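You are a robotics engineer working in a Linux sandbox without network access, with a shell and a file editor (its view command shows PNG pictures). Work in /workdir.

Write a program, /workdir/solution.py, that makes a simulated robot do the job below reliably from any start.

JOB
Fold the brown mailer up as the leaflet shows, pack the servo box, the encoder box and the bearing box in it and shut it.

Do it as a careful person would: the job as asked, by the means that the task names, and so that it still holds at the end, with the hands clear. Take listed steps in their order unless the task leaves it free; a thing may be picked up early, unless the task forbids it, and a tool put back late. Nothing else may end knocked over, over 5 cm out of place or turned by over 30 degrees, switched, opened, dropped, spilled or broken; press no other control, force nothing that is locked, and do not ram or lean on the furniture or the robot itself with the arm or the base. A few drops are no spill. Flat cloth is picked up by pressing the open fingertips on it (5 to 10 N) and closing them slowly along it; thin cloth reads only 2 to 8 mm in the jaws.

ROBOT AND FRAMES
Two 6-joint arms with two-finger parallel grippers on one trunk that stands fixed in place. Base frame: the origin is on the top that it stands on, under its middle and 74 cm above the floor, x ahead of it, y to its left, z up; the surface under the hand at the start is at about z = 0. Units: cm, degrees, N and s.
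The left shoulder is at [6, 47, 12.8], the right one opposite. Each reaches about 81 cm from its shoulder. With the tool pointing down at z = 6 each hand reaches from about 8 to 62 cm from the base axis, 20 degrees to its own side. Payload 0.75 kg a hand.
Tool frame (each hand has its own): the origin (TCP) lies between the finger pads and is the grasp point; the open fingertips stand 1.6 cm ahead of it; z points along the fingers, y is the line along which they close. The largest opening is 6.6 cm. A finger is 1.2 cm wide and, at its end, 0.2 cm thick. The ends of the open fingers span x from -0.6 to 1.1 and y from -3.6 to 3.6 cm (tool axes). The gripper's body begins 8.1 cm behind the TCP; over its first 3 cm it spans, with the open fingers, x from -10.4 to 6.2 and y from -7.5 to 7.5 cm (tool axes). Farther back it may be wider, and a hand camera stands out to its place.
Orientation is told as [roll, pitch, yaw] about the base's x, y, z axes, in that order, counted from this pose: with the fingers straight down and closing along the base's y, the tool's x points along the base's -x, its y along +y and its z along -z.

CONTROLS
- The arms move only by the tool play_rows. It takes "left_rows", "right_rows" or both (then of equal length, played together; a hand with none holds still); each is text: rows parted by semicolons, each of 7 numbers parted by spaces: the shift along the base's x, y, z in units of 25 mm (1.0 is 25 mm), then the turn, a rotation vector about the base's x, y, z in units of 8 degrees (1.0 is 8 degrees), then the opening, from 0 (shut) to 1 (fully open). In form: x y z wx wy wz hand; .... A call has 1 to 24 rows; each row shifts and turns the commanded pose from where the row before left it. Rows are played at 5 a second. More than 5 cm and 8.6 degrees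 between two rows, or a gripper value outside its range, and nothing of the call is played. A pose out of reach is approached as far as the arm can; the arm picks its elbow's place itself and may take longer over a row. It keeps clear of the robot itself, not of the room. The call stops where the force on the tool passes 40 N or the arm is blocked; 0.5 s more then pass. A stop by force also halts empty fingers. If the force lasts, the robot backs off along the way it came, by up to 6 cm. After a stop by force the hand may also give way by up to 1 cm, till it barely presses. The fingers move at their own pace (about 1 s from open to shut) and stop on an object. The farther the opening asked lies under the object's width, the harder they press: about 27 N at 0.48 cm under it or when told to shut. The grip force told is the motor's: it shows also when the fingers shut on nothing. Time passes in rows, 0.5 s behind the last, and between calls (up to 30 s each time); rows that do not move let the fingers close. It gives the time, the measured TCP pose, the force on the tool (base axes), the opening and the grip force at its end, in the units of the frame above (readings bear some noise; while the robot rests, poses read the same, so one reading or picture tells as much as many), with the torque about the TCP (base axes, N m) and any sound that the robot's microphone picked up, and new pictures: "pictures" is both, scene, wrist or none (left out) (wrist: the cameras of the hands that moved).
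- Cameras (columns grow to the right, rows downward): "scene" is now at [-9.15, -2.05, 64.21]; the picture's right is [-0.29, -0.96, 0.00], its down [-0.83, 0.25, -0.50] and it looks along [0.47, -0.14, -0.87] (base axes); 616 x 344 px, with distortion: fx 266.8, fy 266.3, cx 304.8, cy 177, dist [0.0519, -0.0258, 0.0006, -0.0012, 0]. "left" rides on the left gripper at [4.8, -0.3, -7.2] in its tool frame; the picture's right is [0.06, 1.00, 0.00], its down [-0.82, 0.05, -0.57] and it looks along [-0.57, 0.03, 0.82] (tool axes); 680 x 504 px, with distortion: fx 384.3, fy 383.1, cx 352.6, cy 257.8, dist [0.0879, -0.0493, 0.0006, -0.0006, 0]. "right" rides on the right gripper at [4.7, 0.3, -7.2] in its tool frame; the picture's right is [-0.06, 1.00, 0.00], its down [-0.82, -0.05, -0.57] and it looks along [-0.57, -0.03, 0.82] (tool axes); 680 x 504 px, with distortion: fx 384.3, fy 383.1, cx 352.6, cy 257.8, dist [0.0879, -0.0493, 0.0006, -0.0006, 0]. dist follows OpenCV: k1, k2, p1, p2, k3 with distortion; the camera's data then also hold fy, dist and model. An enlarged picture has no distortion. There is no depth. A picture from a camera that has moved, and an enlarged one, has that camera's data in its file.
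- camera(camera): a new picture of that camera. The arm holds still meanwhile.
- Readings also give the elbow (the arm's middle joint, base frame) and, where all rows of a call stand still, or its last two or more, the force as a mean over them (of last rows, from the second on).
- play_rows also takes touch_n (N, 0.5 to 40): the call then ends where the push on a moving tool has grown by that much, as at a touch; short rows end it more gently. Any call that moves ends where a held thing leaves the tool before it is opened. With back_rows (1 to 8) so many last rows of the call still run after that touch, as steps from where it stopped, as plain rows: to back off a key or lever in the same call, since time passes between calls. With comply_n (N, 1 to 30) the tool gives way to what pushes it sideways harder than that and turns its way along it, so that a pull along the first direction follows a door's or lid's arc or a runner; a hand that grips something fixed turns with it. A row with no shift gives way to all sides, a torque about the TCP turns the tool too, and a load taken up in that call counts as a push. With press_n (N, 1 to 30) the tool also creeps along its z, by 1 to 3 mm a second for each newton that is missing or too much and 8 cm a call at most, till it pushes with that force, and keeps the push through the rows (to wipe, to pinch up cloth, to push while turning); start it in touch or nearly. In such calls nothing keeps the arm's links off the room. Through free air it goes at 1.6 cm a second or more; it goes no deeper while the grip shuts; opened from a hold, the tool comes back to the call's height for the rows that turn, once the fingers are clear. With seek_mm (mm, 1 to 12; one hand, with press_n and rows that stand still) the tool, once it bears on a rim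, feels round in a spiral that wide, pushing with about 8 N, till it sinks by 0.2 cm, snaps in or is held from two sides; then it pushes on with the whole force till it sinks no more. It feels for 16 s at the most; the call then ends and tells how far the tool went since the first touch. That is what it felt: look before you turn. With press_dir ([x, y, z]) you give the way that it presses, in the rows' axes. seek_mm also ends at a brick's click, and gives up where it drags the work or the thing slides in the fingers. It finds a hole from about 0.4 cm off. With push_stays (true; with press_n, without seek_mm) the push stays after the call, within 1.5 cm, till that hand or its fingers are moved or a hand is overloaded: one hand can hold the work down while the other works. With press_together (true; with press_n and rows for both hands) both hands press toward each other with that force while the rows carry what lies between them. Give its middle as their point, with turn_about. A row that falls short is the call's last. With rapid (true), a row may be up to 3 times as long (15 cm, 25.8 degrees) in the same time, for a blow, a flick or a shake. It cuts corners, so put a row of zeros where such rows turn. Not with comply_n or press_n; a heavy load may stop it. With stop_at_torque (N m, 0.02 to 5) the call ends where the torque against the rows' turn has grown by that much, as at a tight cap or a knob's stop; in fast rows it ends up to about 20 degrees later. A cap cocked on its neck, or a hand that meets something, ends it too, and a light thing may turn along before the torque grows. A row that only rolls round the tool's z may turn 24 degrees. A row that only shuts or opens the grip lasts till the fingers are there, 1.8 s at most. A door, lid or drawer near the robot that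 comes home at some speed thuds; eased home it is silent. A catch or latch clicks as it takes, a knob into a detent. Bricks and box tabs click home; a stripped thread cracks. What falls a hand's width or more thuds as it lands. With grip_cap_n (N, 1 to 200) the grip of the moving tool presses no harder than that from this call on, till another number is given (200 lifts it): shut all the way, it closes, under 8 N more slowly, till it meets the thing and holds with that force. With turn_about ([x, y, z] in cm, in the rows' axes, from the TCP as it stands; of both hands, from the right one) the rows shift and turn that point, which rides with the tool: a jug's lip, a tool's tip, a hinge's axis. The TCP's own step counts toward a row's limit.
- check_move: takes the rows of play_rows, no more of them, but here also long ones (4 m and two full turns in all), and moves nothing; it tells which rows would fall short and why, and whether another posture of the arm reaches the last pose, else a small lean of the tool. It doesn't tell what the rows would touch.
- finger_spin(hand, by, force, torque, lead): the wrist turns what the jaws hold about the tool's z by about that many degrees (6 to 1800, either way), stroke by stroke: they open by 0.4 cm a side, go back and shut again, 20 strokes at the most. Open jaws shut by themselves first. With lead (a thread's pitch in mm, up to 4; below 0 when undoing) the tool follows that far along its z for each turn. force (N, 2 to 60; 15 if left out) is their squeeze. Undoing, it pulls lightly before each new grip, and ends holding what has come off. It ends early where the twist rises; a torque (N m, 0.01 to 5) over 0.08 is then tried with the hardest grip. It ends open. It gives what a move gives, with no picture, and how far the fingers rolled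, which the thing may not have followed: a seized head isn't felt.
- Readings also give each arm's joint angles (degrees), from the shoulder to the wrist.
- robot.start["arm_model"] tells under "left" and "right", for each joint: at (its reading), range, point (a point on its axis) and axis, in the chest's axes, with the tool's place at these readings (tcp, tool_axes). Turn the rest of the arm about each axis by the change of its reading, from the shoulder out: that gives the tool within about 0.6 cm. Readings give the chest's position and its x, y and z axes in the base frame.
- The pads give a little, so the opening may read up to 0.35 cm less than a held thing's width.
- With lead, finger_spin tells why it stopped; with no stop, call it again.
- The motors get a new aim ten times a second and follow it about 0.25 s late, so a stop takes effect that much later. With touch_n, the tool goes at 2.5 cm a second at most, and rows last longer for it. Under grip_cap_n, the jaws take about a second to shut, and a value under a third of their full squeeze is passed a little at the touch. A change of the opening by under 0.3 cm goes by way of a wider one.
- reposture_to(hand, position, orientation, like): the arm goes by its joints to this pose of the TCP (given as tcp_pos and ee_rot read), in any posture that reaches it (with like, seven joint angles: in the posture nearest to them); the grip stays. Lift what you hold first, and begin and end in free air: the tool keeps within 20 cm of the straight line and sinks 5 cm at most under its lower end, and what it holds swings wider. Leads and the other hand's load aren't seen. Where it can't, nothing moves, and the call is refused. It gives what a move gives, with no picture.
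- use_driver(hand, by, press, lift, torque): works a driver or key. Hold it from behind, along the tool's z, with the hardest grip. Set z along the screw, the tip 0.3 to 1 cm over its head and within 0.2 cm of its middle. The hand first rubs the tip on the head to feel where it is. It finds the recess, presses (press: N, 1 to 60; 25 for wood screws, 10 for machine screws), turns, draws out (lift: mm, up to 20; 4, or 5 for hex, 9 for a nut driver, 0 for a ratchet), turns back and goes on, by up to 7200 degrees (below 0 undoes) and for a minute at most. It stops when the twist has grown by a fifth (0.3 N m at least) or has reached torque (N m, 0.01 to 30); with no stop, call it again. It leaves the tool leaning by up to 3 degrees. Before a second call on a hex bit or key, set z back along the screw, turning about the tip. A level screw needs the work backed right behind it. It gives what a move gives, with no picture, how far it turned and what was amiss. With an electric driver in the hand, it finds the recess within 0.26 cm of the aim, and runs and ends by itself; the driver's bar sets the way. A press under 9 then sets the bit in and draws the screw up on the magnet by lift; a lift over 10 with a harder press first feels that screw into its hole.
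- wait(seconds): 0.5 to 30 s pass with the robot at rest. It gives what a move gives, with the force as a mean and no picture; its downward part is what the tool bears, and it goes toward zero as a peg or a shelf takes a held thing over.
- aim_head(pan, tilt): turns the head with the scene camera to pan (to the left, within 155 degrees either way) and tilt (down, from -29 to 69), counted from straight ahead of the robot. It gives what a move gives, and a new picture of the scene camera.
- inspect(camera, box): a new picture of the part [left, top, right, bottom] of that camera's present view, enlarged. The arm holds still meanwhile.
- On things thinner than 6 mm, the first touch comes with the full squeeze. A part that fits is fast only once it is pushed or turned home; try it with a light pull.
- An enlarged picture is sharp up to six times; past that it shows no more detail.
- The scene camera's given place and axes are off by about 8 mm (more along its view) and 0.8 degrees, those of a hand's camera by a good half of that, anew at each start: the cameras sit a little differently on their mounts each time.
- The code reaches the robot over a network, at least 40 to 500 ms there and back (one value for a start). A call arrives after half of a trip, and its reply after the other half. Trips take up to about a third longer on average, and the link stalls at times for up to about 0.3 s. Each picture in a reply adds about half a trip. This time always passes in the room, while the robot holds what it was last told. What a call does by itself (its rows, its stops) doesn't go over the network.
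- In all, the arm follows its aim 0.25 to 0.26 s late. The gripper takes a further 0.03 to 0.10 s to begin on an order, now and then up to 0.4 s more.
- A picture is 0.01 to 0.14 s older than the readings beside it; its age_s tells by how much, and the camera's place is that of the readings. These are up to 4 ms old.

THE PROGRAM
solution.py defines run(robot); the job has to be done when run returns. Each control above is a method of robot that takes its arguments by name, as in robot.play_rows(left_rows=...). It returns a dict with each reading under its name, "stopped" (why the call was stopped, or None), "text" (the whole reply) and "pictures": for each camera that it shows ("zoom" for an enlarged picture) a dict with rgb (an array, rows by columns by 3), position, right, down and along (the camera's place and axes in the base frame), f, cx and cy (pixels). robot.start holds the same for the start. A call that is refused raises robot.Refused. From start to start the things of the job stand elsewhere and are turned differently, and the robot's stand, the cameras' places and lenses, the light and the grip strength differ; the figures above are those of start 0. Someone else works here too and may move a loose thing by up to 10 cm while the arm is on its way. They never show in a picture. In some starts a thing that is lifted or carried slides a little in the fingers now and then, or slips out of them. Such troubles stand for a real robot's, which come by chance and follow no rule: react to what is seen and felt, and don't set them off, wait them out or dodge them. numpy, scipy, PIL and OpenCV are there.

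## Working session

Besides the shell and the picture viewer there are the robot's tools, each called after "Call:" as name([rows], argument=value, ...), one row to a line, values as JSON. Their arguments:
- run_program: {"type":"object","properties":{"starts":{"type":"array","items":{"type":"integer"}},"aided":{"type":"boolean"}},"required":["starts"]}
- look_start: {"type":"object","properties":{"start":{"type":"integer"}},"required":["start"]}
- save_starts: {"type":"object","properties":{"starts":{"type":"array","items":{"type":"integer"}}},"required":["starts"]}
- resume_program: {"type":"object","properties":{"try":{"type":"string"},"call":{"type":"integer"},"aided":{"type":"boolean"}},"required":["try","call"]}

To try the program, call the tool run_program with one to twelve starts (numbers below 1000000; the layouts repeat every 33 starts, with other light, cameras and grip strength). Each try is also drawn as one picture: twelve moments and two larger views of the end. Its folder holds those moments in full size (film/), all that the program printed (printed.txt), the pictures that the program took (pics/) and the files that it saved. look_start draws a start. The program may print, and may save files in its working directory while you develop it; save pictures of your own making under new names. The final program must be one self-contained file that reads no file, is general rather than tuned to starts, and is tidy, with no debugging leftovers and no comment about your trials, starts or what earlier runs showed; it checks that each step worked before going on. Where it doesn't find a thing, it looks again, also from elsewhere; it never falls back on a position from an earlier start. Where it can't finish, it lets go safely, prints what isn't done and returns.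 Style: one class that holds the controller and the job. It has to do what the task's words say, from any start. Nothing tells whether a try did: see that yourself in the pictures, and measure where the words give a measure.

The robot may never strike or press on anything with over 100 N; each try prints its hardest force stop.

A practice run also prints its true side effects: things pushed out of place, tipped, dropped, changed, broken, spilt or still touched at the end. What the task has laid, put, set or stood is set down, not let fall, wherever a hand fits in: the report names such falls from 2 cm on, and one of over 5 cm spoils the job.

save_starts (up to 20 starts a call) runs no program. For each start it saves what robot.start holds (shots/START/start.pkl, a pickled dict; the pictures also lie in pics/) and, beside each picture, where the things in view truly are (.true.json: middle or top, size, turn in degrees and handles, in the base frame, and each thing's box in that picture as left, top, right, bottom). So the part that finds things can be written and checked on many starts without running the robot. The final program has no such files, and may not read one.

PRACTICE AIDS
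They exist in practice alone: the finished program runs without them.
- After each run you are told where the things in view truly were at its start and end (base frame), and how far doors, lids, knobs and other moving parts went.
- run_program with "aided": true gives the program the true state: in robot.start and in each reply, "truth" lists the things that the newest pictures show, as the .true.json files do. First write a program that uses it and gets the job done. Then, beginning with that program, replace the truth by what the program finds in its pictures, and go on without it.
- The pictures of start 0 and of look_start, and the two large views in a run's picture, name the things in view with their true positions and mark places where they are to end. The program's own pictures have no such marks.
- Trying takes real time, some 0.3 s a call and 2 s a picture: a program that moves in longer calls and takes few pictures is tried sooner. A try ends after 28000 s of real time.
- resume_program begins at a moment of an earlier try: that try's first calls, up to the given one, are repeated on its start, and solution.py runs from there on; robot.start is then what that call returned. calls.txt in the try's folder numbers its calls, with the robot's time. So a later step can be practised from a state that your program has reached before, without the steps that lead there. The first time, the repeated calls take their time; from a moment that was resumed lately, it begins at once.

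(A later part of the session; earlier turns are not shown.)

```bash
cd /workdir && cat src/15_vision.py src/30_sight.py
```

```text
def blank_layout():
    """A map of the flat blank, in cells of 1 mm, that tells which panel lies where."""
    cells = np.full((800, 800), -1, np.int16)
    for number, panel in enumerate(PANELS.values()):
        cv2.fillPoly(cells, [np.round(10 * panel.outline + 400).astype(np.int32)], number)
    return cells


def rim_samples():
    """Points along the rims of all panels: the panel's number, the place, and the way out of the panel."""
    samples = []
    for number, panel in enumerate(PANELS.values()):
        winding = np.sign(cv2.contourArea(panel.outline.astype(np.float32), oriented=True))
        for a, b in zip(panel.outline, np.roll(panel.outline, -1, axis=0)):
            count = int(np.linalg.norm(b - a) / 0.45)
            for share in (np.arange(count) + 1) / (count + 1):
                samples.append((number, *(a + share * (b - a)), 0, *(winding * np.cross(unit([*(b - a), 0]), Z))))
    samples = np.array(samples)
    return samples[:, 0].astype(int), samples[:, 1:4], samples[:, 4:]


LAYOUT = blank_layout()
RIM_PANEL, RIM_PLACE, RIM_OUT = rim_samples()


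def dot(a, b):
    return (a * b).sum(-1)


def turned(rots, vectors):
    return np.einsum("nij,nj->ni", rots, vectors)


def first_hit(eye, targets, rots, shifts):
    """For rays from the eye through targets: the share of the way at which they meet card, and which panel."""
    origins = np.einsum("pij,pi->pj", rots, eye - shifts)[:, None]
    rays = (targets - eye) @ rots
    share = -origins[..., 2] / np.where(np.abs(rays[..., 2]) < 1e-9, 1e-9, rays[..., 2])
    cells = np.clip(10 * (origins + share[..., None] * rays) + 400.5, 0, 799).astype(int)
    met = (LAYOUT[cells[..., 1], cells[..., 0]] == np.arange(len(rots))[:, None]) & (share > 0)
    share = np.where(met, share, np.inf)
    return share.min(0), share.argmin(0)


def behind(eye, targets, centres, radii):
    """Which targets are hidden from the eye by spheres."""
    centres = centres - eye
    outside = np.linalg.norm(centres, axis=1) > radii + 1.5
    centres, radii = centres[outside], radii[outside]
    lengths = np.linalg.norm(targets - eye, axis=1)[:, None]
    along = (targets - eye) @ centres.T / lengths
    nearest = np.clip(along, 0, lengths)
    return (dot(centres, centres) - 2 * along * nearest + nearest ** 2 < radii ** 2).any(1)


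def sample(image, pixels):
    pixels = pixels.astype(np.float32)
    return cv2.remap(image, pixels[..., 0], pixels[..., 1], cv2.INTER_LINEAR, borderMode=cv2.BORDER_REPLICATE)


def colour_maps(rgb):
    """Brightness and the strength of each colour that matters, on a log scale and free of the colour cast."""
    logs = np.log(cv2.GaussianBlur(rgb.astype(np.float32), (0, 0), 0.7) + 10)
    light = logs.mean(2)
    tints = logs - light[..., None]
    greys = tints[(np.abs(tints).max(2) < 0.2) & (light > 3.6)]
    red, green, blue = np.moveaxis(logs - (np.median(greys, axis=0) if len(greys) > 3000 else 0), 2, 0)
    return {"light": light, "warmth": np.exp(red) - np.exp(blue),
            "brown": np.clip(red - blue - 0.7 * np.abs(red + blue - 2 * green), -0.1, 0.55),
            "red": red - green - np.abs(green - blue), "green": green - np.maximum(red, blue),
            "blue": blue - (red + green) / 2 - np.maximum(red - green, 0)}


def label_template(length, width, cell):
    """Brightness and colour of a small box's top with a margin round it: a coloured band beside a white one."""
    y, x = np.meshgrid(*(np.arange(-round(size / 2 / cell) - 5, round(size / 2 / cell) + 6) * cell
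                         for size in (width, length)), indexing="ij")
    top = np.clip((length / 2 - np.abs(x)) / cell + 0.5, 0, 1) * np.clip((width / 2 - np.abs(y)) / cell + 0.5, 0, 1)
    band = top * np.clip((y + 0.06 * width) / cell + 0.5, 0, 1)
    return (top - 0.5 * band).astype(np.float32), band.astype(np.float32)

    # ---------------------------------------------------------------- seeing

    def look(self, camera, box=None):
        """Takes a picture, of a part of the camera's view if a box is given."""
        if box is None:
            return self.view(camera, self.call("camera", camera=camera)["pictures"][camera])
        return self.view(camera, self.call("inspect", camera=camera, box=box)["pictures"]["zoom"])

    def view(self, camera, picture):
        """A picture made ready for measuring, with the camera's place on its mount and the arms that it shows."""
        lens = np.array([[picture["f"], 0, picture["cx"]], [0, picture.get("fy", picture["f"]), picture["cy"]], [0, 0, 1]])
        rgb = picture["rgb"] if picture.get("dist") is None else cv2.undistort(picture["rgb"], lens, vec(*picture["dist"]))
        eye, axes = vec(*picture["position"]), np.column_stack([picture[key] for key in ("right", "down", "along")])
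        view = SimpleNamespace(camera=camera, lens=lens, size=vec(*rgb.shape[1::-1]), maps=colour_maps(rgb), eye=eye,
                               axes=axes, joints={hand: (arm.q, arm.opening) for hand, arm in self.arms.items()})
        if camera in HANDS:
            tcp, tool = forward(self.arms[camera], self.arms[camera].q)[:2]
            view.eye, view.axes = (eye - tcp) @ tool, tool.T @ axes
        return view

    def camera_pose(self, view):
        """Where the camera truly was, and its axes."""
        mount = self.mounts[view.camera]
        eye, axes = view.eye + view.axes @ mount[:3], view.axes @ from_rotvec(mount[3:])
        if view.camera not in HANDS:
            return eye, axes
        arm = self.arms[view.camera]
        tcp, tool = forward(arm, view.joints[view.camera][0] + arm.offsets)[:2]
        return tcp + tool @ eye, tool @ axes

    def project(self, view, points):
        eye, axes = self.camera_pose(view)
        seen = (points - eye) @ axes @ view.lens.T
        return seen[..., :2] / np.maximum(seen[..., 2:], 1e-3)

    def in_sight(self, view, points):
        """Which points lie in a picture and not behind the robot."""
        eye, pixels = self.camera_pose(view)[0], self.project(view, points)
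        seen = np.all((pixels > 8) & (pixels < view.size - 8), axis=1)
        for hand, (q, opening) in view.joints.items():
            centres, radii = arm_spheres(self.arms[hand], q, opening)
            seen &= ~behind(eye, points, centres, radii + (0.3 if hand == view.camera else 0.7))
        return seen & ~behind(eye, points, np.linspace(vec(0, 0, 0), vec(-9, 0, 30), 12), np.linspace(5, 3, 12))

    def match(self, view, state, reach):
        """Finds the visible rims of the mailer in a picture, up to so many pixels from where a state puts them."""
        rots, shifts = stacked_poses(state)
        eye = self.camera_pose(view)[0]
        normals, outs = rots[RIM_PANEL, :, 2], turned(rots[RIM_PANEL], RIM_OUT)
        places = turned(rots[RIM_PANEL], RIM_PLACE) + shifts[RIM_PANEL]
        aside = np.cross(np.cross(normals, outs), places - eye)
        aside *= (np.sign(dot(aside, outs)) / (np.linalg.norm(aside, axis=1) + 1e-9))[:, None]
        depth = np.linalg.norm(places - eye, axis=1)
        share, beyond = first_hit(eye, places + 0.55 * aside, rots, shifts)
        outline = np.isinf(share)
        seen = (first_hit(eye, places + 0.1 * aside, rots, shifts)[0] > 1 - 0.5 / depth) & self.in_sight(view, places)
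        seen &= outline | (np.abs(dot(normals, rots[beyond, :, 2])) < 0.9)
        if seen.sum() < 10:
            return None
        face = (outline * np.sign(dot(normals, aside)) * CARD / 2)[seen, None]
        panels, local, outline = RIM_PANEL[seen], RIM_PLACE[seen] + face * Z, outline[seen]
        places = places[seen] + face * normals[seen]
        pixels = self.project(view, places)
        across = (self.project(view, places + 0.05 * np.cross(normals, outs)[seen]) - pixels) @ [[0, 1], [-1, 0]]
        across *= (np.sign(dot(across, self.project(view, places + 0.05 * aside[seen]) - pixels))
                   / (np.linalg.norm(across, axis=1) + 1e-9))[:, None]
        offsets = np.arange(-reach - 2, reach + 2.1, 0.5)
        lines = pixels[:, None] + offsets[:, None] * across[:, None]
        brown, light = (sample(view.maps[name], lines) for name in ("brown", "light"))
        steps = np.where(outline[:, None], (brown[:, :-8] - brown[:, 8:]) / 0.2,
                         np.abs(light[:, :-8] - light[:, 8:]) / 0.15 * (np.minimum(brown[:, :-8], brown[:, 8:]) > 0.3))
        best = (steps * (1 - 0.3 * np.abs(offsets[4:-4]) / reach)).argmax(1)
        miss, found = offsets[best + 4], steps[np.arange(len(best)), best] > 1
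        lines = pixels[:, None] + (miss[:, None] + np.arange(-3.5, 3.6, 0.5))[..., None] * across[:, None]
        fall = np.maximum(-np.diff(sample(view.maps["warmth"], lines)), 0.01) ** 2
        miss = miss + outline * (fall @ np.arange(-3.25, 3.3, 0.5)) / fall.sum(1)
        close = found & (np.abs(miss) < 1.5 + 0.12 * view.lens[0, 0] / depth[seen])
        spacing = 0.45 * view.lens[0, 0] / depth[seen]
        share = 1 / np.maximum(1.5 - cdist(pixels, pixels) / spacing[:, None], 0).sum(1) * 2.5
        return SimpleNamespace(view=view, panels=panels[found], local=local[found], across=across[found],
                               pixels=(pixels + miss[:, None] * across)[found],
                               weight=(share * np.where(outline, 1, 0.4))[found],
                               score=share @ np.where(outline, 2.0 * close - 1, 0.7 * close - 0.25),
                               support=share @ (close & outline) / max(share @ outline, 1))

    def fit(self, views, state, unknowns, reaches=(28, 20, 12, 6, 4)):
        """Adjusts unknowns, each (holder, key, expected value, spread), till the mailer's rims match the views."""
        def misses():
            rots, shifts = stacked_poses(state)
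            return np.concatenate([dot(self.project(m.view, turned(rots[m.panels], m.local) + shifts[m.panels])
                                       - m.pixels, m.across) for m in matches])

        for reach in reaches:
            matches = [m for m in (self.match(view, state, reach) for view in views) if m]
            if not matches:
                return -np.inf, 0.0
            miss, weight, slopes = misses(), np.concatenate([m.weight for m in matches]) / 9, []
            for holder, key, _, spread in unknowns:
                holder[key] += 0.01 * spread
                slopes.append((misses() - miss) / 0.01)
                holder[key] -= 0.01 * spread
            slopes, step = np.array(slopes), np.zeros(len(unknowns))
            strain = vec(*((holder[key] - expected) / spread for holder, key, expected, spread in unknowns))
            for scale in reach * vec(0.6, 0.4, 0.3, 0.25, 0.25):
                weighted = slopes * weight / (1 + ((miss + step @ slopes) / scale) ** 2)
                step = np.linalg.solve(weighted @ slopes.T + np.eye(len(step)), -weighted @ miss - strain)
            for (holder, key, _, spread), change in zip(unknowns, step):
                holder[key] += change * spread
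        return sum(m.score for m in matches), np.mean([m.support for m in matches])

    def misfit(self, view, state):
        """How many points of a grid over a picture are brown where a state has no card, or the other way round."""
        eye, axes = self.camera_pose(view)
        pixels = np.stack(np.meshgrid(*(np.arange(10, size - 10, 11) for size in view.size)), axis=-1)
        rays = np.c_[pixels.reshape(-1, 2), np.ones(pixels.size // 2)] @ np.linalg.inv(view.lens).T @ axes.T
        points = eye + rays * (eye[2] / np.maximum(-rays[:, 2:], 0.1))
        card = np.isfinite(first_hit(eye, points, *stacked_poses(state))[0])
        return np.sum((card != (sample(view.maps["brown"], pixels).ravel() > 0.27)) & self.in_sight(view, points))

    def best_state(self, views, guesses, spreads):
        """Of several guesses at the mailer's state, each fitted to the views, the best, and how well it fits."""
        fits = []
        for guess in guesses:
            state = {**self.state, **guess}
            unknowns = [(state, key, state[key], spread) for key, spread in spreads.items()]
            score, support = self.fit(views, state, unknowns)
            fits.append((score - sum(self.misfit(view, state) for view in views), support, state))
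        _, support, state = max(fits, key=lambda fit: fit[0])
        return state, support

    def plan_view(self, view, name, middle, yaw, height, half, cell):
        """A colour map as it would look from straight above: rows along a frame's y, columns along its x."""
        y, x = np.meshgrid(*(np.arange(-round(size / cell), round(size / cell) + 1) * cell for size in half[::-1]),
                           indexing="ij")
        points = np.stack([x, y, 0 * x], axis=-1) @ turn(Z, yaw).T + vec(*middle[:2], height)
        pixels = self.project(view, points)
        return sample(view.maps[name], pixels), points, np.all((pixels > 0) & (pixels < view.size), axis=2)

    def spot_blank(self, view):
        """Finds the flat blank in a view of the table."""
        brown, points, seen = self.plan_view(view, "brown", (15, 0), 0, CARD, (32, 60), 0.5)
        card = cv2.morphologyEx(((brown > 0.3) & seen).astype(np.uint8), cv2.MORPH_OPEN, np.ones((7, 7)))
        count, labels, stats, _ = cv2.connectedComponentsWithStats(card)
        if count < 2:
            return self.state, 0.0
        middle = points[labels == 1 + stats[1:, cv2.CC_STAT_AREA].argmax()].mean(0)
        guesses = [dict(x=middle[0] + 4 * cos(yaw), y=middle[1] + 4 * sin(yaw), yaw=yaw) for yaw in range(-180, 180, 15)]
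        return self.best_state([view], guesses, dict(x=10, y=10, yaw=30))

    def spot_edge(self, view):
        """How far ahead the table's front edge lies, or None if a view does not show it."""
        light, points, seen = self.plan_view(view, "light", (40, 0), 0, 0, (16, 52), 0.1)
        brown = self.plan_view(view, "brown", (40, 0), 0, 0, (16, 52), 0.1)[0]
        values = np.exp(light)
        rise = (values[:, 8:] - values[:, :-8]) * (seen & (brown < 0.2))[:, :-8]
        rise *= (light[:, 8:] - light[:, :-8] > 0.25) & (brown[:, 8:] < 0.2)
        best = rise.argmax(1)
        marks = points[np.arange(len(best)), best + 4][rise.max(1) > 0]
        if len(marks) < 150:
            return None
        ahead = marks[(cdist(marks[:, :1], marks[:, :1]) < 0.4).sum(1).argmax(), 0]
        near = np.abs(marks[:, 0] - ahead) < 0.6
        return np.median(marks[near, 0]) if near.sum() > 150 else None

    def spot_box(self, view, name, middle, half, floor=0.0):
        """The place and turn of a small box that lies within a half length and width of a point, or None."""
        box = BOXES[name]
        tint, points, seen = self.plan_view(view, box.colour, middle, 0, floor + box.height, half, 0.25)
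        tint = cv2.blur(np.clip(tint, 0, 0.5) * seen, (9, 9))
        templates = label_template(box.length, box.width, 0.12)
        for _ in range(3):
            if tint.max() < 0.09:
                break
            peak = points[np.unravel_index(tint.argmax(), tint.shape)]

            def placed(yaw):
                maps = [self.plan_view(view, key, peak, yaw, peak[2], (7.5, 5.5), 0.12) for key in ("light", box.colour)]
                likeness = sum(cv2.matchTemplate(image, template, cv2.TM_CCOEFF_NORMED) / 2
                               for image, template in zip((maps[0][0], np.clip(maps[1][0], 0, 0.4)), templates))
                cell = np.add(np.unravel_index(likeness.argmax(), likeness.shape), np.array(templates[0].shape) // 2)
                return likeness.max(), maps[0][1][tuple(cell)], yaw

            rough = max(map(placed, range(0, 360, 10)), key=lambda result: result[0])[2]
            likeness, place, yaw = max(map(placed, rough + np.arange(-7, 8)), key=lambda result: result[0])
            if likeness > 0.55:
                return SimpleNamespace(place=place * vec(1, 1, 0), yaw=yaw, likeness=likeness)
            tint[np.linalg.norm(points - peak, axis=2) < 5] = 0
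        return None

    def camera_unknowns(self, camera):
        """What is not known of a camera's place: the errors of its mount and of the joints that carry it."""
        if camera == "scene":
            return [(self.mounts[camera], i, 0.0, spread) for i, spread in enumerate((0.8, 0.8, 1.2, 0.8, 0.8, 0.8))]
        return ([(self.mounts[camera], i, 0.0, spread) for i, spread in enumerate((0.3, 0.3, 0.4, 0.5, 0.5, 0.5))]
                + [(self.arms[camera].offsets, i, 0.0, spread) for i, spread in enumerate((1, 1, 1, 2.5, 2.5, 2.5))])

    def fit_hand(self, views):
        """Fits a hand's errors to its pictures of the flat blank, from several guesses at its newest picture's aim."""
        hand = views[-1].camera
        mount, offsets = self.mounts[hand], self.arms[hand].offsets
        before, fits = (mount.copy(), offsets.copy()), []
        for tilt, pan in [(0, 0)] if len(views) > 2 else [(a, b) for a in (0, -6, 6) for b in (0, -6, 6)]:
            mount[:], offsets[:] = before[0] + vec(0, 0, 0, tilt, pan, 0), before[1]
            fits.append((*self.fit(views, self.state, self.camera_unknowns(hand), (40, 30, 20, 12, 8)),
                         mount.copy(), offsets.copy()))
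        _, _, mount[:], offsets[:] = max(fits, key=lambda fit: fit[0])

    def look_at(self, points):
        """Takes a picture of the part of the scene camera's view that holds given points."""
        pixels = self.project(self.overview, points)
        middle = (pixels.min(0) + pixels.max(0)) / 2
        half = np.minimum(np.maximum(np.ptp(pixels, axis=0) / 2 + 22, (130, 73)), self.overview.size / 2)
        middle = np.clip(middle, half, self.overview.size - half)
        return self.look("scene", [int(value) for value in (*(middle - half), *(middle + half))])

    def rim(self):
        rots, shifts = stacked_poses(self.state)
        return turned(rots[RIM_PANEL], RIM_PLACE) + shifts[RIM_PANEL]

    def viewpoint(self, hand, target, direction, distance, roll):
        """The pose that puts a hand's camera at a distance from a target, which then shows above the fingertips."""
        tool = leaning(direction, turn(direction, roll) @ -Z) @ turn(Y, 20)
        return target + distance * direction + tool @ (TIP * Z - self.cameras[hand].eye), tool

    def peer(self, hand, target, directions, distance):
        """Takes a picture of a target with a hand's camera, from the easiest of several directions."""
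        poses = [self.viewpoint(hand, target, unit(direction), distance, roll)
                 for direction in directions for roll in range(-150, 181, 30)]
        here = self.goal(hand)[1]
        self.go(hand, *max(poses, key=lambda pose: min(self.ease(hand, *pose, FULL_OPENING), 4)
                           - np.linalg.norm(to_rotvec(pose[1] @ here.T)) / 200), FULL_OPENING)
        return self.look(hand)

    def locate(self, angles=None, others=(), hand=None, target=None):
        """Measures where the mailer stands, and the angles named, each given with its expected value and spread.

        Other guesses may be given beside the expected one. With a hand, that one's camera looks at a target too.
        """
        angles = angles or {}
        self.state.update({name: expected for name, (expected, _) in angles.items()})
        sagging = "lid" if self.state["left inner"] > 60 else "back"
        spreads = {"x": 4, "y": 4, "yaw": 12, sagging: 3, **{name: spread for name, (_, spread) in angles.items()}}
        views = []
        if hand:
            ways = [self.way(x, SIDES[hand] * y, z) for x, y, z in ((0.5, 0.6, 0.8), (0.3, 0.7, 0.8), (0.6, 0.45, 0.7))]
            views.append(self.peer(hand, target, ways, 26))
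        views.append(self.look_at(self.rim()))
        state, support = self.best_state(views, [{}, *others], spreads)
        if support < 0.8:
            state, support = self.search(views + [self.look("scene")], [{}, *others], spreads)
        if support < 0.5:
            raise RuntimeError("the mailer is not seen as it should be")
        self.state = state

    def search(self, views, guesses, spreads):
        """Looks for the mailer all round the place where it was."""
        moves = [dict(x=self.state["x"] + x, y=self.state["y"] + y, yaw=self.state["yaw"] + yaw)
                 for x in (0, -6, 6) for y in (0, -6, 6) for yaw in (0, -20, 20)]
        state, _ = self.best_state(views[-1:], [{**guess, **move} for guess in guesses for move in moves], spreads)
        place = {key: state[key] for key in ("x", "y", "yaw")}
        return self.best_state(views, [state] + [{**guess, **place} for guess in guesses], spreads)

    def find_blank(self):
        """Turns the head to the table and finds the flat blank on it."""
        self.cameras = {hand: self.view(hand, self.robot.start["pictures"][hand]) for hand in HANDS}
        self.overview = self.view("scene", self.call("aim_head", pan=0, tilt=69)["pictures"]["scene"])
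        for _ in range(3):
            self.state, _ = self.spot_blank(self.overview)
            place = [(self.state, key, self.state[key], 5) for key in ("x", "y", "yaw")]
            support = self.fit([self.overview], self.state, place + self.camera_unknowns("scene"), (8, 4, 4))[1]
            for hand in HANDS:
                self.stand_by(hand)
            if support > 0.6:
                return
            self.overview = self.look("scene")
        raise RuntimeError("the flat mailer is not found")

    def calibration_poses(self, hand, count):
        """Easy poses with the wrist at very different angles, from which a hand's camera sees much of the blank."""
        random, rim, poses, joints = np.random.default_rng(1), self.rim(), [], []
        for _ in range(2000):
            target = self.at(random.uniform(-8, 10), SIDES[hand] * random.uniform(-6, 16), 0)
            bearing, tilt = random.uniform(0, 360), random.uniform(5, 50)
            direction = vec(sin(tilt) * cos(bearing), sin(tilt) * sin(bearing), cos(tilt))
            tip, tool = self.viewpoint(hand, target, direction, random.uniform(22, 30), random.uniform(0, 360))
            if tip[2] > 10 and self.ease(hand, tip, tool, FULL_OPENING) > 1.5:
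                q = self.posture(hand, tip, tool)
                view = SimpleNamespace(**{**vars(self.cameras[hand]), "joints": {hand: (q, FULL_OPENING)}})
                if self.room(hand, FULL_OPENING)(q) > 5 and self.in_sight(view, rim).sum() > 330:
                    poses.append((tip, tool))
                    joints.append(q * vec(2, 2, 1.5, 1, 1.5, 0.6))
            if len(poses) == 6 * count:
                break
        chosen = [int(np.argmax([tip[2] for tip, _ in poses]))]
        while len(chosen) < count:
            chosen.append(cdist(joints, np.array(joints)[chosen]).min(1).argmax())
        return [poses[i] for i in chosen[:1] + sorted(chosen[1:], key=lambda i: joints[i][3])]

    def calibrate(self):
        """Finds the errors of both arms' joints and of all cameras' mounts from pictures of the flat blank."""
        views = [self.look_at(self.rim())]
        for hand in HANDS:
            own = []
            for pose in self.calibration_poses(hand, 9):
                self.go(hand, *pose, FULL_OPENING)
                own.append(self.look(hand))
                self.fit_hand(own)
            self.stand_by(hand)
            views += own
        views.append(self.look_at(self.rim()))
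        unknowns = [(self.state, key, self.state[key], 5) for key in ("x", "y", "yaw")]
        unknowns += [unknown for camera in self.mounts for unknown in self.camera_unknowns(camera)]
        self.fit(views, self.state, unknowns, (12, 8, 5, 4, 4))
        supports = [getattr(self.match(view, self.state, 4), "support", 0) for view in views]
        self.edge = self.spot_edge(views[-1]) or self.spot_edge(self.look("scene")) or self.edge
        return np.percentile(supports, 15) > 0.7 and self.edge < 45
```

```bash
cd /workdir && sed -n 1,270p src/40_skills.py
```

```text
    # ---------------------------------------------------------------- handling the mailer

    def way(self, *direction):
        """A direction of the mailer's frame in the base frame."""
        return turn(Z, self.state["yaw"]) @ vec(*direction)

    def at(self, *place):
        """A place of the mailer's frame in the base frame."""
        return vec(self.state["x"], self.state["y"], 0) + self.way(*place)

    def slant(self, hand, bearing, elevation, roll):
        """Tool axes with the wrist at a bearing (from the mailer's front toward the hand's side) and an elevation."""
        flat = self.way(cos(bearing), SIDES[hand] * sin(bearing), 0)
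        shaft, up = cos(elevation) * flat + sin(elevation) * Z, cos(elevation) * Z - sin(elevation) * flat
        return leaning(shaft, turn(shaft, SIDES[hand] * roll) @ up)

    def upright(self, hand, tip):
        """Tool axes that point down at a place, leaning toward the shoulder as far as the reach asks."""
        toward = (self.arms[hand].points[1] - tip) * vec(1, 1, 0)
        lean = np.interp(np.linalg.norm(toward), (20, 60), (-10, 35))
        return leaning(cos(lean) * Z + sin(lean) * unit(toward), X)

    def ensure(self, what, done, act, measure, tries=3):
        """Acts and measures till something is done. After a mishap the hands draw back first."""
        for _ in range(tries):
            if done():
                return
            try:
                act()
            except RuntimeError as trouble:
                print(f"{what}: {trouble}")
                self.let_go()
            measure()
        if not done():
            raise RuntimeError(f"could not {what}")

    def let_go(self):
        """Sets down what the hands carry, frees the card and draws both hands clear."""
        for hand, arm in sorted(self.arms.items(), key=lambda item: item[1].pressing):
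            for _ in range(2):
                try:
                    if arm.loaded:
                        self.set_down_anywhere(hand)
                    if arm.asked < 0.1 < arm.opening - 0.1 and not arm.pressing:
                        self.move(hand, (None, None, 3))
                    if self.room(hand, arm.opening)(arm.q) < 2:
                        self.back_out(hand)
                    break
                except RuntimeError as trouble:
                    print(f"drawing the {hand} hand back: {trouble}")

    def press(self, poses, force, height, give=1.2):
        """Sets shut fingertips down on places, from a height, and presses.

        A soft arm creeps outward as it presses, so the hand is drawn in by some way as the force grows.
        """
        for hand, (place, tool) in poses.items():
            place = place + (0.6 * abs(tool[2, 0]) + 0.2 * abs(tool[2, 1])) * Z
            self.go(hand, place + height * Z, tool, 0)
            self.move(hand, (place + 1.5 * Z,), free=True)
            self.move(hand, (place + 0.6 * Z,), step=0.5, free=True)
        tips, reached = {hand: self.goal(hand)[0] for hand in poses}, 0
        for push, count in ((6, 4), (3 + force / 2, 3), (force, 4)):
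            paths = {}
            for hand, tip in tips.items():
                inward = give / force * unit((self.arms[hand].points[1] - tip) * vec(1, 1, 0))
                paths[hand] = self.line(hand, [(tip + inward * n,) for n in np.linspace(reached, push, count + 1)[1:]])
                self.arms[hand].pressing = True
            self.play(paths, press_n=push, press_dir=DOWN, push_stays=push == force)
            reached = push

    def pin(self, hand, spot, tool, height):
        """Holds the mailer down at a spot with one hand, unless it does so already."""
        arm = self.arms[hand]
        if arm.pin == spot:
            return
        for name in HANDS:
            if self.arms[name].pressing:
                self.stand_by(name)
        self.press({hand: (self.at(*spot, CARD), tool)}, 20, height)
        arm.pin = spot
        self.locate()

    def stands_at(self, x, y, yaw, within):
        miss = vec(self.state["x"] - x, (self.state["y"] - y) / 2, (self.state["yaw"] - yaw) / 4)
        return np.abs(miss).max() < within

    def drag(self, x, y, yaw):
        """Slides the blank to a place under the pressing fingertips of both hands."""
        spots = {"left": (-1.5, 12.5), "right": (-1.5, -8.5)}

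        def act():
            places = {hand: self.at(*spot, CARD) for hand, spot in spots.items()}
            self.press({hand: (place, self.upright(hand, place)) for hand, place in places.items()}, 8, 5, give=0.3)
            for _ in range(3):
                paths, start = {}, dict(self.state)
                count = 6 + 2.5 * max(abs(x - start["x"]), abs(y - start["y"]), abs(yaw - start["yaw"]) / 4)
                for hand, spot in spots.items():
                    lag, tips = self.goal(hand)[0] - self.at(*spot, 0), []
                    for share in (1 - cos(steps(0, 180, 180 / count))) / 2:
                        middle = (1 - share) * self.at(0, 0, 0) + share * vec(x, y, 0)
                        tips.append(middle + turn(Z, (1 - share) * start["yaw"] + share * yaw) @ vec(*spot, 0) + lag)
                    paths[hand] = self.line(hand, [(tip, self.upright(hand, tip)) for tip in tips], step=9)
                self.play(paths, press_n=8, press_dir=DOWN)
                self.state.update(x=x, y=y, yaw=yaw)
                self.locate(others=[start])
                if self.stands_at(x, y, yaw, 0.5):
                    break
            for hand in spots:
                self.back_out(hand, 4)

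        self.ensure("slide the blank", lambda: self.stands_at(x, y, yaw, 1), act, self.locate)

    def carry(self, x, y, yaw, within=0.8, hand="right"):
        """Brings the mailer to a place by its front wall."""
        side = SIDES[hand]

        def act():
            self.stand_by(OTHER[hand])
            if self.arms[hand].pressing:
                self.back_out(hand)
            along = side * (1 if self.state[f"{hand} wing"] > 30 else 4)
            tool = leaning(self.way(0, side * sin(22), cos(22)), self.way(0, -side, 0))
            grip = self.at(WALL_X, along, 3.8)
            above = grip + self.way(7 * cos(self.state["front"]), 0, 4.5)
            self.go(hand, above + 3.5 * Z, tool, 4.5)
            self.move(hand, (above,), free=True)
            self.move(hand, (grip,), step=1)
            self.move(hand, (grip, tool, 0))
            if not 0.05 < self.arms[hand].opening < 0.8:
                raise RuntimeError("the front wall is not between the fingers")
            self.locate()
            rot = turn(Z, yaw - self.state["yaw"])
            grip = vec(x, y, 0.1) + rot @ (grip - self.at(0, 0, 0))
            self.move(hand, (grip, rot @ tool), step=1)
            self.state.update(x=x, y=y, yaw=yaw)
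            self.move(hand, (None, None, 4))
            self.move(hand, (grip + 6 * Z,), (grip + self.way(2, 0, 8),), step=1.5)

        self.ensure("move the mailer", lambda: self.stands_at(x, y, yaw, within), act, self.locate)

    def overfold(self, hand, pose_at, start, angle, seconds, measure=None):
        """Pushes a panel round to an angle and holds it there, adding gently what the soft arm falls short by."""
        def short():
            tip = self.pose(hand)[0]
            return angle - min(np.arange(angle - 40, angle + 20), key=lambda a: np.linalg.norm(pose_at(a)[0] - tip))

        asked = angle - 4
        self.move(hand, *map(pose_at, steps(start, asked, 7)), step=1)
        if measure:
            measure()
        for _ in range(seconds // 5):
            while short() > 1 and asked < angle + 17 and np.linalg.norm(self.reply[hand + "_force"]) < 30:
                asked += 3
                self.move(hand, pose_at(asked))
            if short() < -3:
                asked -= 4
                self.move(hand, pose_at(asked))
            self.call("wait", seconds=5)
        self.move(hand, *map(pose_at, [*steps(asked, 112, 8), *steps(112, 72, 3)]), step=1.5)

    def round_crease(self, wall, radius, angle, y):
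        """The place just outside the front or back wall when it stands at an angle."""
        outward = WALL_X + radius * cos(angle) + 0.55 * sin(angle)
        return self.at(outward if wall == "front" else -outward, y, CARD / 2 + radius * sin(angle) - 0.55 * cos(angle))

    # ---------------------------------------------------------------- front and back wall

    def scoop_pose(self, y, z):
        """The open left hand with its lower fingertip at a place beside the back wall's ear."""
        tool = leaning(self.way(0, cos(31), sin(31)), self.way(-1, 0, 0))
        return self.at(-11.6, y, z) + FULL_OPENING / 2 * tool[:, 1] * np.sign(tool[2, 1]), tool, FULL_OPENING

    def fork_pose(self, angle):
        """The open left hand round the back wall's end, with its lower finger behind the wall."""
        inward, upward = between(angle, (14, 31, 0), (30, 23, 0), (45, 13, 4), (60, 2, 8), (75, -3, 12), (90, -5, 14),
                                 (110, -15, 16), (125, -24, 14))
        up, inside = self.way(-cos(angle), 0, sin(angle)), self.way(sin(angle), 0, cos(angle))
        tool = leaning(cos(upward) * (self.way(0, cos(inward), 0) + sin(inward) * inside) + sin(upward) * up, up)
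        gap = 0.15 + max(0, 2 * np.tan(np.radians(inward - 5)))
        lower = self.at(-WALL_X, 8.5, CARD / 2) + 5.9 * up - gap * inside
        return lower + FULL_OPENING / 2 * tool[:, 1] * np.sign(tool[:, 1] @ inside), tool, FULL_OPENING

    def lift_back_wall(self):
        """Tips the blank over the table's edge, gets a finger under its rear and swings the back wall up."""
        self.drag(self.edge - 4.5, np.interp(self.edge, (34, 39), (-19.5, -17)), 0)
        self.go("left", *self.scoop_pose(21, 12), bend=-1)
        self.move("left", self.scoop_pose(19.5, 3), free=True)
        self.move("left", self.scoop_pose(18, 0.7), step=1, free=True)
        place = self.at(9, 2, 0.45)
        self.go("right", place + 8 * Z, leaning(self.way(0.3, -0.45, 0.83), self.way(1, 0.2, 0)), 0)
        self.move("right", (place + Z,), free=True)
        wanted = place[2] - (place[0] - self.edge) * np.tan(np.radians(11))
        depth = wanted - 0.2
        for _ in range(4):
            self.move("right", (vec(*place[:2], depth),), step=0.3)
            miss = self.pose("right")[0][2] - wanted
            if miss < 0.1:
                break
            depth -= min(0.6, 1.5 * miss)
        self.move("left", self.scoop_pose(12.5, 0.7), step=0.7)
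        self.move("right", (place + Z,), step=0.4)
        self.move("right", (place + 4 * Z,), free=True)
        self.state["left back ear"] = 20
        self.pin("right", (0, 4), leaning(self.way(0.55, -0.45, 0.7), self.way(1, 0.5, 0)), 3)
        self.move("left", self.fork_pose(14), step=0.7)
        self.move("left", *map(self.fork_pose, steps(14, 120, 5)), step=1)
        self.call("wait", seconds=20)
        self.move("left", *map(self.fork_pose, steps(120, 52, 10)), step=1.5)
        tip = self.goal("left")[0]
        self.move("left", (tip + self.way(0, 12, 1.5),), (tip + self.way(-6, 16, 8),), free=True)
        self.back_out("right", 3)

    def back_wall_pose(self, angle):
        """The shut left hand behind the back wall."""
        *shaft, housing, y = between(angle, (52, -0.25, 0.95, 0.2, -0.2, 9.3), (65, -0.3, 0.94, 0.15, -0.3, 9.3),
                                     (78, -0.4, 0.9, 0.15, -0.5, 9.3), (90, -0.55, 0.8, 0.2, -0.5, 9),
                                     (100, -0.65, 0.7, 0.3, -0.3, 6), (112, -0.65, 0.65, 0.4, 0, 2),
                                     (140, -0.55, 0.62, 0.55, 0, 2))
        return self.round_crease("back", 6.5, angle, y), leaning(self.way(*shaft), self.way(housing, 0, 1)), 0

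    def fold_back_wall(self, angle):
        """Folds the raised back wall far over, from behind."""
        if self.state["x"] > self.edge - 7.5:
            self.drag(*between(self.edge, (33, 24.3, -11, -12), (41, 31.3, -17, -2)))
        self.pin("right", (2.5, -16), self.slant("right", 80, 48, 30), 4)
        start = min(self.state["back"] - 10, 58)
        tip, tool, _ = self.back_wall_pose(start)
        self.go("left", tip + self.way(-3, 13, 2), tool, 0, bend=-1)
        self.move("left", (tip + self.way(-3, 10, 0.5),), free=True)
        self.move("left", (tip + self.way(-2, 5, 0.5),), (tip,), step=1.5)
        self.overfold("left", self.back_wall_pose, start, angle, 30, lambda: self.locate({"back": (angle - 12, 10)}))
        tip = self.goal("left")[0]
        self.move("left", (tip + self.way(-2.5, 3, 0),), (tip + self.way(-4, 10, 0),), (tip + self.way(-3, 16, 3),), free=True)

    def front_wall_pose(self, angle):
        """The shut right hand before the front wall."""
        shaft = between(angle, (80, 0.5, -0.7, 0.52), (100, 0.45, -0.6, 0.66))
        return self.round_crease("front", 5.6, angle, 8.5), leaning(self.way(*shaft), self.way(0, 1, 1)), 0

    def fold_front_wall(self, angle):
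        """Hooks the front wall from below where it overhangs the table, and folds it far over."""
        self.pin("left", (-1.5, 16.3), self.slant("left", 85, 58, 90), 5)
        start = max(self.state["front"] - 25, 0)
        tip, tool, _ = self.front_wall_pose(start)
        if start < 15:
            self.go("right", self.at(15.8, 8.5, 8), tool, 0)
            self.move("right", (self.at(15.8, 8.5, 0),), (self.at(15.3, 8.5, -2.8),), free=True)
            self.move("right", (self.at(12.6, 8.5, -2.5),), (self.at(12.3, 8.5, 0),), step=0.5)
        else:
            self.go("right", tip + self.way(4, -2, 3), tool, 0)
        self.overfold("right", self.front_wall_pose, start, angle, 30, lambda: self.locate({"front": (angle - 12, 1)}))
        self.back_out("right", 8)

    def raise_walls(self):
        """Step 2 of the leaflet: the back wall and the front wall stand up."""
        def measure_back(expected):
            ears = {f"{hand} back ear": (-15 * (expected > 70), 15) for hand in HANDS}
            self.locate({"back": (expected, 20), **ears}, [dict(back=angle) for angle in (0, 25, 45, 65, 80, 100)])

        def measure_front():
            ears = {f"{hand} front ear": (-20, 15) for hand in HANDS}
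            self.locate({"front": (88, 20), **ears}, [dict(front=angle) for angle in (0, 30, 55, 75, 100)],
                        "right", self.at(6, -7, 3))

        self.ensure("lift the back wall", lambda: self.state["back"] > 35, self.lift_back_wall, lambda: measure_back(55))
        for wall, fold, measure in (("back", self.fold_back_wall, lambda: measure_back(88)),
                                    ("front", self.fold_front_wall, measure_front)):
            angles = iter((152, 157, 162))
```

```bash
cd /workdir && sed -n 270,520p src/40_skills.py
```

```text
            angles = iter((152, 157, 162))
            self.ensure(f"fold the {wall} wall up", lambda: self.state[wall] > 76, lambda: fold(next(angles)), measure)

    # ---------------------------------------------------------------- ears and side walls

    def present_end(self, hand, x, within):
        """Brings the mailer to a distance ahead, so that one hand can work on the end on its side."""
        self.carry(x, -0.6 * SIDES[hand] * (35.3 - x), -3 * SIDES[hand], within)

    def fold_ear(self, hand, wall):
        """Folds one ear far in, pushing it from the side."""
        name, side, ahead = f"{hand} {wall} ear", SIDES[hand], 1 if wall == "front" else -1
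        leans, start = self.state[wall], min(self.state[name], 0) - 24

        def pose_at(angle):
            state = {**self.state, name: angle, wall: np.interp(angle, (0, 40, 100, 150), (leans, 90, 90, 84))}
            bearing = np.interp(angle, (-60, -20, 20, 90, 150), (55, 65, 70, 85, 100) if ahead > 0 else (92, 92, 90, 82, 62))
            return on_panel(state, name, ahead * (WALL_X + 3), side * (EAR_Y + 5), -0.7), self.slant(hand, bearing, 40, 90), 0

        tip, tool, _ = pose_at(start)
        outward = self.way(-ahead * sin(start + 24), side * cos(start + 24), 0)
        self.go(hand, tip + 4 * outward + 8 * Z, tool, 0)
        self.move(hand, (tip + 4 * outward + Z,), (tip + 3 * outward,), free=True)
        self.move(hand, (tip,), step=1)
        self.overfold(hand, pose_at, start, 150, 20)
        tip = self.goal(hand)[0]
        self.move(hand, (tip + self.way(0, 4 * side, 2),), (tip + self.way(0, 8 * side, 8),), free=True)
        self.state[name] = 90

    def pin_floor(self, hand):
        self.pin(hand, (0.5, 4 * SIDES[hand]), self.slant(hand, 60, 72, 135), 11)

    def measure_end(self, hand):
        """Measures the walls and the ears at one end of the mailer."""
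        ears = [f"{hand} {wall} ear" for wall in WALLS]
        self.locate({**{wall: (self.state[wall], 10) for wall in WALLS}, **{ear: (self.state[ear], 20) for ear in ears}},
                    [{ear: angle} for ear in ears for angle in (-75, -40, -10, 30, 60, 90)], hand, self.at(0, 10 * SIDES[hand], 3))

    def fold_ears(self):
        """Step 3 of the leaflet: the four ears turn in."""
        def fold(hand):
            self.present_end(hand, min(self.edge - 4.2, 31), 2)
            self.pin_floor(OTHER[hand])
            self.measure_end(hand)
            for wall in WALLS:
                if self.state[f"{hand} {wall} ear"] < 65:
                    self.fold_ear(hand, wall)

        for hand in HANDS:
            self.ensure(f"fold the {hand} ears in", lambda: all(self.state[f"{hand} {wall} ear"] > 65 for wall in WALLS),
                        lambda: fold(hand), lambda: self.measure_end(hand))

    def square_wall(self, wall):
        """Pushes the front or back wall upright again, after its ears have pulled it outward."""
        ahead = 1 if wall == "front" else -1
        tool = self.slant("right", 65, 35, 90) if wall == "front" else self.slant("right", 98, 22, 60)
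        self.go("right", self.at(ahead * 10.5, -19, 10 if wall == "front" else 7), tool, 0)
        self.move("right", (self.at(ahead * 10.5, -14, 5),), (self.at(ahead * 10.5, -9.3, 5),), free=True)
        self.move("right", (self.at(ahead * 6.9, -9.3, 5),), step=0.5)
        self.call("wait", seconds=10)
        self.move("right", (self.at(ahead * 10, -9.3, 5),), step=0.3)
        self.move("right", (self.at(ahead * 10, -14, 5),), (self.at(ahead * 10, -19, 7),), free=True)
        self.state[wall] = 90

    def side_pose(self, hand, angle):
        """The shut hand outside a side wall that is still straight."""
        radius, x, bearing, elevation = between(angle, (0, 13.4, 5.2, 50, 25), (25, 13.2, 4.5, 55, 22),
                                                (50, 12.3, 2.5, 80, 15), (70, 11, 1, 90, 15), (90, 9.6, 1, 90, 15))
        y, z = SIDE_Y + radius * cos(angle) + 0.4 * sin(angle), CARD / 2 + radius * sin(angle) - 0.4 * cos(angle)
        return self.at(x, SIDES[hand] * y, z), self.slant(hand, bearing, elevation, 90), 0

    def roll_pose(self, hand, angle):
        """One finger keeps the outer wall upright while the other turns the inner wall over by an angle."""
        top = vec(SIDE_Y - 0.66 * sin(angle / 2), 7.48 + 0.66 * cos(angle / 2))
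        inner = top + 4.5 * vec(-sin(angle), cos(angle)) + 0.2 * vec(cos(angle), sin(angle))
        elevation = np.interp(angle, (0, 45, 90, 120, 135), (14, 32, 62, 84, 90))
        opening = np.clip((11 - inner[0]) / sin(elevation), 0, 6.5)
        y, z = inner + opening / 2 * vec(sin(elevation), -cos(elevation))
        return self.at(1, SIDES[hand] * y, z), self.slant(hand, 90, elevation, 90), opening

    def roll_side(self, hand):
        """Raises a side wall, rolls its inner half over the ears and presses its tabs into the floor."""
        side, other = SIDES[hand], OTHER[hand]
        self.present_end(hand, self.edge - 4.2, 0.8)
        self.pin(other, (1, -4.2 * side), self.slant(other, 60, 80, 150), 12)
        raised, rolled = self.state[f"{hand} outer"], self.state[f"{hand} top"] + self.state[f"{hand} inner"]
        if rolled > 50:
            start = min(rolled - 40, 90)
            tip, tool, opening = self.roll_pose(hand, start)
            self.go(hand, tip + self.way(0, 9 * side, 1), tool, opening)
        else:
            if raised < 30:
                self.go(hand, self.at(9, 27 * side, 8), self.side_pose(hand, 0)[1], 0)
                self.move(hand, (self.at(9, 27 * side, 0),), (self.at(8.3, 26.5 * side, -2.6),), free=True)
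                self.move(hand, (self.at(5.3, 24.3 * side, -2.6),), (self.at(5.2, 24.2 * side, 0),), step=0.6)
            else:
                self.go(hand, *self.side_pose(hand, raised - 15))
            self.move(hand, *(self.side_pose(hand, a) for a in steps(raised - 15 if raised >= 30 else 0, 80, 5)), step=1.2)
            start = 0
            tip, tool, opening = self.roll_pose(hand, start)
            self.move(hand, *[(tip + self.way(0, 1.5 * side, 0), tool, opening)] * 2, step=1)
        self.move(hand, (tip,), *(self.roll_pose(hand, angle) for angle in steps(start, 145, 5)), step=1)
        tool = self.slant(hand, 90, 90, 90)
        self.move(hand, (self.at(1, 9.3 * side, 1.5), tool, 3.9), step=0.5)
        self.move(hand, *((self.at(1, y * side, z), tool, opening) for y, z, opening in
                          ((9.7, 1.6, 3), (10.1, 1.7, 2), (10.4, 1.9, 1), (10.5, 2, 0), (10.5, 2, 0))), step=0.3)
        self.move(hand, (self.at(1, 10.5 * side, 0.7),), (self.at(1, 10.5 * side, 1.5),), step=0.2)
        for opening in (0.6, 1.0, 1.4, 4):
            self.move(hand, (None, None, opening))
        self.move(hand, (self.at(1.5, 10.5 * side, 7),), (self.at(2.5, 10.5 * side, 10),), free=True)
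        self.state.update({f"{hand} outer": 90, f"{hand} top": 80, f"{hand} inner": 98})
        self.stand_by(other)
        self.locate()
        self.lock_side(hand)

    def lock_side(self, hand):
        """Presses on a rolled side wall's top, which clicks its tabs home."""
        self.press({hand: (self.at(2, 10.4 * SIDES[hand], 7.75), self.slant(hand, 60, 82, 150))}, 10, 2.5, give=0.6)
        self.back_out(hand, 3)

    def measure_side(self, hand):
        names = [f"{hand} {part}" for part in ("outer", "top", "inner")]
        guesses = [dict(zip(names, angles)) for angles in ((0, 0, 0), (40, 0, 0), (45, 25, 25), (55, 55, 60), (80, 65, 80))]
        self.locate(dict(zip(names, ((90, 15), (82, 8), (97, 15)))), guesses, hand, self.at(0, 11 * SIDES[hand], 4))

    def raise_sides(self):
        """Steps 4 and 5 of the leaflet: the side walls stand up, and roll over the ears till their tabs lock."""
        self.pin_floor("left")
        for wall in ("front", "back"):
            self.square_wall(wall)
        self.measure_end("right")
        for hand in ("right", "left"):
            clicks = self.clicks

            def is_rolled():
                return self.state[f"{hand} outer"] > 84 and self.state[f"{hand} top"] + self.state[f"{hand} inner"] > 168

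            self.ensure(f"lock the {hand} side wall", lambda: is_rolled() and self.clicks >= clicks + 2,
                        lambda: self.lock_side(hand) if is_rolled() else self.roll_side(hand),
                        lambda: self.measure_side(hand), tries=4)
        self.state.update({name: 90 for name in PANELS if name.endswith("ear")}, front=90, back=91)

    # ---------------------------------------------------------------- the lid

    def wing_pose(self, hand, angle):
        """The open hand beside the lid, with its front fingertip outside a wing that stands at an angle."""
        x, y, opening = between(angle, (-25, -2.5, 5, 6.6), (0, 2.6, 5, 6.6), (30, 4.8, 4.2, 6.6), (60, 5.6, 2.2, 6.6),
                                (90, 5, -0.4, 6.4), (120, 4.3, -2.6, 5), (150, 2.6, -4, 3.1), (180, 0.4, -4.7, 1))
        tool = self.slant(hand, np.interp(angle, (0, 90), (100, 90)), 20, 180)
        forward_way = tool[:, 1] * np.sign(tool[:, 1] @ self.way(1, 0, 0))
        return self.at(x - WALL_X, SIDES[hand] * (WING_Y + y), 13) - opening / 2 * forward_way, tool, opening

    def fold_wing(self, hand, angle):
        outward = self.way(0, SIDES[hand], 0)
        tip, tool, _ = self.wing_pose(hand, -25)
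        self.go(hand, tip + 6 * outward + 2 * Z, tool, FULL_OPENING)
        self.move(hand, (tip + 3 * outward,), free=True)
        self.move(hand, (tip,), *(self.wing_pose(hand, a) for a in steps(-25, angle, 10)), step=1)
        self.call("wait", seconds=20)
        self.move(hand, *(self.wing_pose(hand, a) for a in steps(angle, 70, 10)), step=1)
        tip = self.goal(hand)[0]
        self.move(hand, (tip + 4 * outward,), (tip + 8 * outward + 3 * Z,), free=True)

    def tuck_pose(self, angle, opening=0, distance=0):
        """The right hand on the tuck flap, or a distance back from it, when the flap stands at an angle."""
        state = {**self.state, "tuck": angle}
        rot = panel_pose(state, "tuck")[0]
        shaft = rot @ unit([-1, -1, 0])
        return on_panel(state, "tuck", TUCK_X - 1.3, -5) + distance * shaft, leaning(shaft, -rot[:, 0]), opening

    def fold_tuck(self):
        start = self.state["tuck"]
        self.go("right", *self.tuck_pose(start, 4, 12))
        self.move("right", self.tuck_pose(start, 4, 8), free=True)
        self.move("right", self.tuck_pose(start, 4), step=1.2)
        self.move("right", (None, None, 0))
        self.move("right", *map(self.tuck_pose, steps(start, 112, 5)), step=1)
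        self.call("wait", seconds=10)
        self.move("right", *map(self.tuck_pose, steps(112, 62, 5)), step=1)
        self.move("right", (None, None, 3))
        self.move("right", self.tuck_pose(62, 3, 11), step=1.5)

    def fold_lid_flaps(self):
        """Step 6 of the leaflet: the lid's two wings and its tuck flap turn in."""
        def steady(hand):
            if hand == "left":
                self.carry(27, -4, -20, within=2)
                self.pin("right", (2, -1), self.slant("right", 60, 80, 150), 12)
            else:
                self.carry(26, 2, 20, within=2)
                self.pin("left", (2, 4.5), self.slant("left", 30, 76, 150), 10)

        def fold_wing(hand):
            name, angles = f"{hand} wing", iter((155, 163, 170))
            self.ensure(f"fold the {name} in", lambda: self.state[name] > 88.5,
                        lambda: (steady(hand), self.fold_wing(hand, next(angles))),
                        lambda: self.locate({name: (93, 15), "lid": (0, 3)}, [{name: angle} for angle in (0, 40, 70, 85, 105)],
                                            hand, self.at(-2, 9 * SIDES[hand], 14)))

        fold_wing("left")
        self.ensure("fold the tuck flap", lambda: self.state["tuck"] > 45, lambda: (steady("right"), self.fold_tuck()),
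                    lambda: self.locate({"tuck": (60, 20), "lid": (0, 3)}, [dict(tuck=angle) for angle in (0, 30, 80)]))
        fold_wing("right")

    def corner_pose(self, lid, tuck, slope=None, on_lid=False):
        """The right hand astride the tuck's crease, one fingertip on the lid and one on the tuck.

        With a slope for the line between the fingertips, the hand is wide open and only one of them touches.
        """
        state = {**self.state, "back": 90, "lid": lid, "tuck": tuck}
        rear, front = on_panel(state, "lid", TUCK_X + 4.3, 0, -0.25), on_panel(state, "tuck", TUCK_X - 4.3, 0, -0.25)
        span = front - rear if slope is None else FULL_OPENING * self.way(cos(slope), 0, sin(slope))
        right = self.way(0, -1, 0)
        tool = leaning(cos(14) * np.cross(right, unit(span)) + sin(14) * right, -right)
        return (rear + span / 2 if on_lid else front - span / 2), tool, min(np.linalg.norm(span), FULL_OPENING)

    def lower_lid(self):
        """With the left hand behind the mailer, the right one bends the tuck in, leads it inside and presses the lid home."""
        self.carry(*PACKING_PLACE, within=1.5)
        stop = self.at(-7.1, 0, 4.5)
        self.go("left", stop + self.way(-3.5, 12, 3), self.slant("left", 122, 26, 95), 0)
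        self.move("left", (stop + self.way(-2, 3, 0),), (stop + self.way(-1.2, 0, 0),), free=True)
        self.move("left", (stop,), step=0.4)
        self.locate()
        lid, tuck = self.state["lid"], self.state["tuck"]
        tip, tool, opening = self.corner_pose(lid, tuck, 0)
        self.go("right", tip + 4.5 * Z, tool, opening)
        self.move("right", (tip + 2 * Z,), free=True)
        lag = np.zeros(3)
        for leg in ([(lid, tuck, 0), (4, 70, 0), (8, 78, 0), (14, 85, 0), (20, 90, 0)], [(27, 93, 0), (35, 95, 0), (42, 97, -1)],
                    [(45, 102), (48, 110), (50, 116)], [(54, 117), (57, 117)], [(61, 117), (66, 114)],
                    [(68, 110, -24, True), (71, 105, -12, True), (76, 100, -2, True)], [(85, 95, 6, True), (95, 90, 10, True)]):
            poses = [self.corner_pose(*angles) for angles in leg]
            self.move("right", *((tip + lag, tool, opening) for tip, tool, opening in poses), step=0.6)
            lag += 0.6 * (poses[-1][0] - self.pose("right")[0])
        self.call("wait", seconds=20)
        self.move("right", (self.goal("right")[0] + 3 * Z,), step=0.3)
        self.state.update(lid=91, tuck=89)
        self.back_out("right", 6)
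        self.move("left", (stop + self.way(-2, 3, 0),), (stop + self.way(-3.5, 12, 3),), free=True)

    def shut(self):
        """Step 7 of the leaflet: the lid shuts with its wings and its tuck inside."""
        def measure():
            self.stand_by("left")
            guesses = [dict(lid=lid, tuck=tuck) for lid, tuck in ((0, 62), (20, 65), (38, 68), (56, 55), (70, 102), (80, 97))]
            self.locate({"lid": (91, 15), "tuck": (89, 15)}, guesses, "right", self.at(3, -3, 7))

        self.ensure("shut the lid", lambda: self.state["lid"] > 86 and self.state["tuck"] > 80, self.lower_lid, measure)
```

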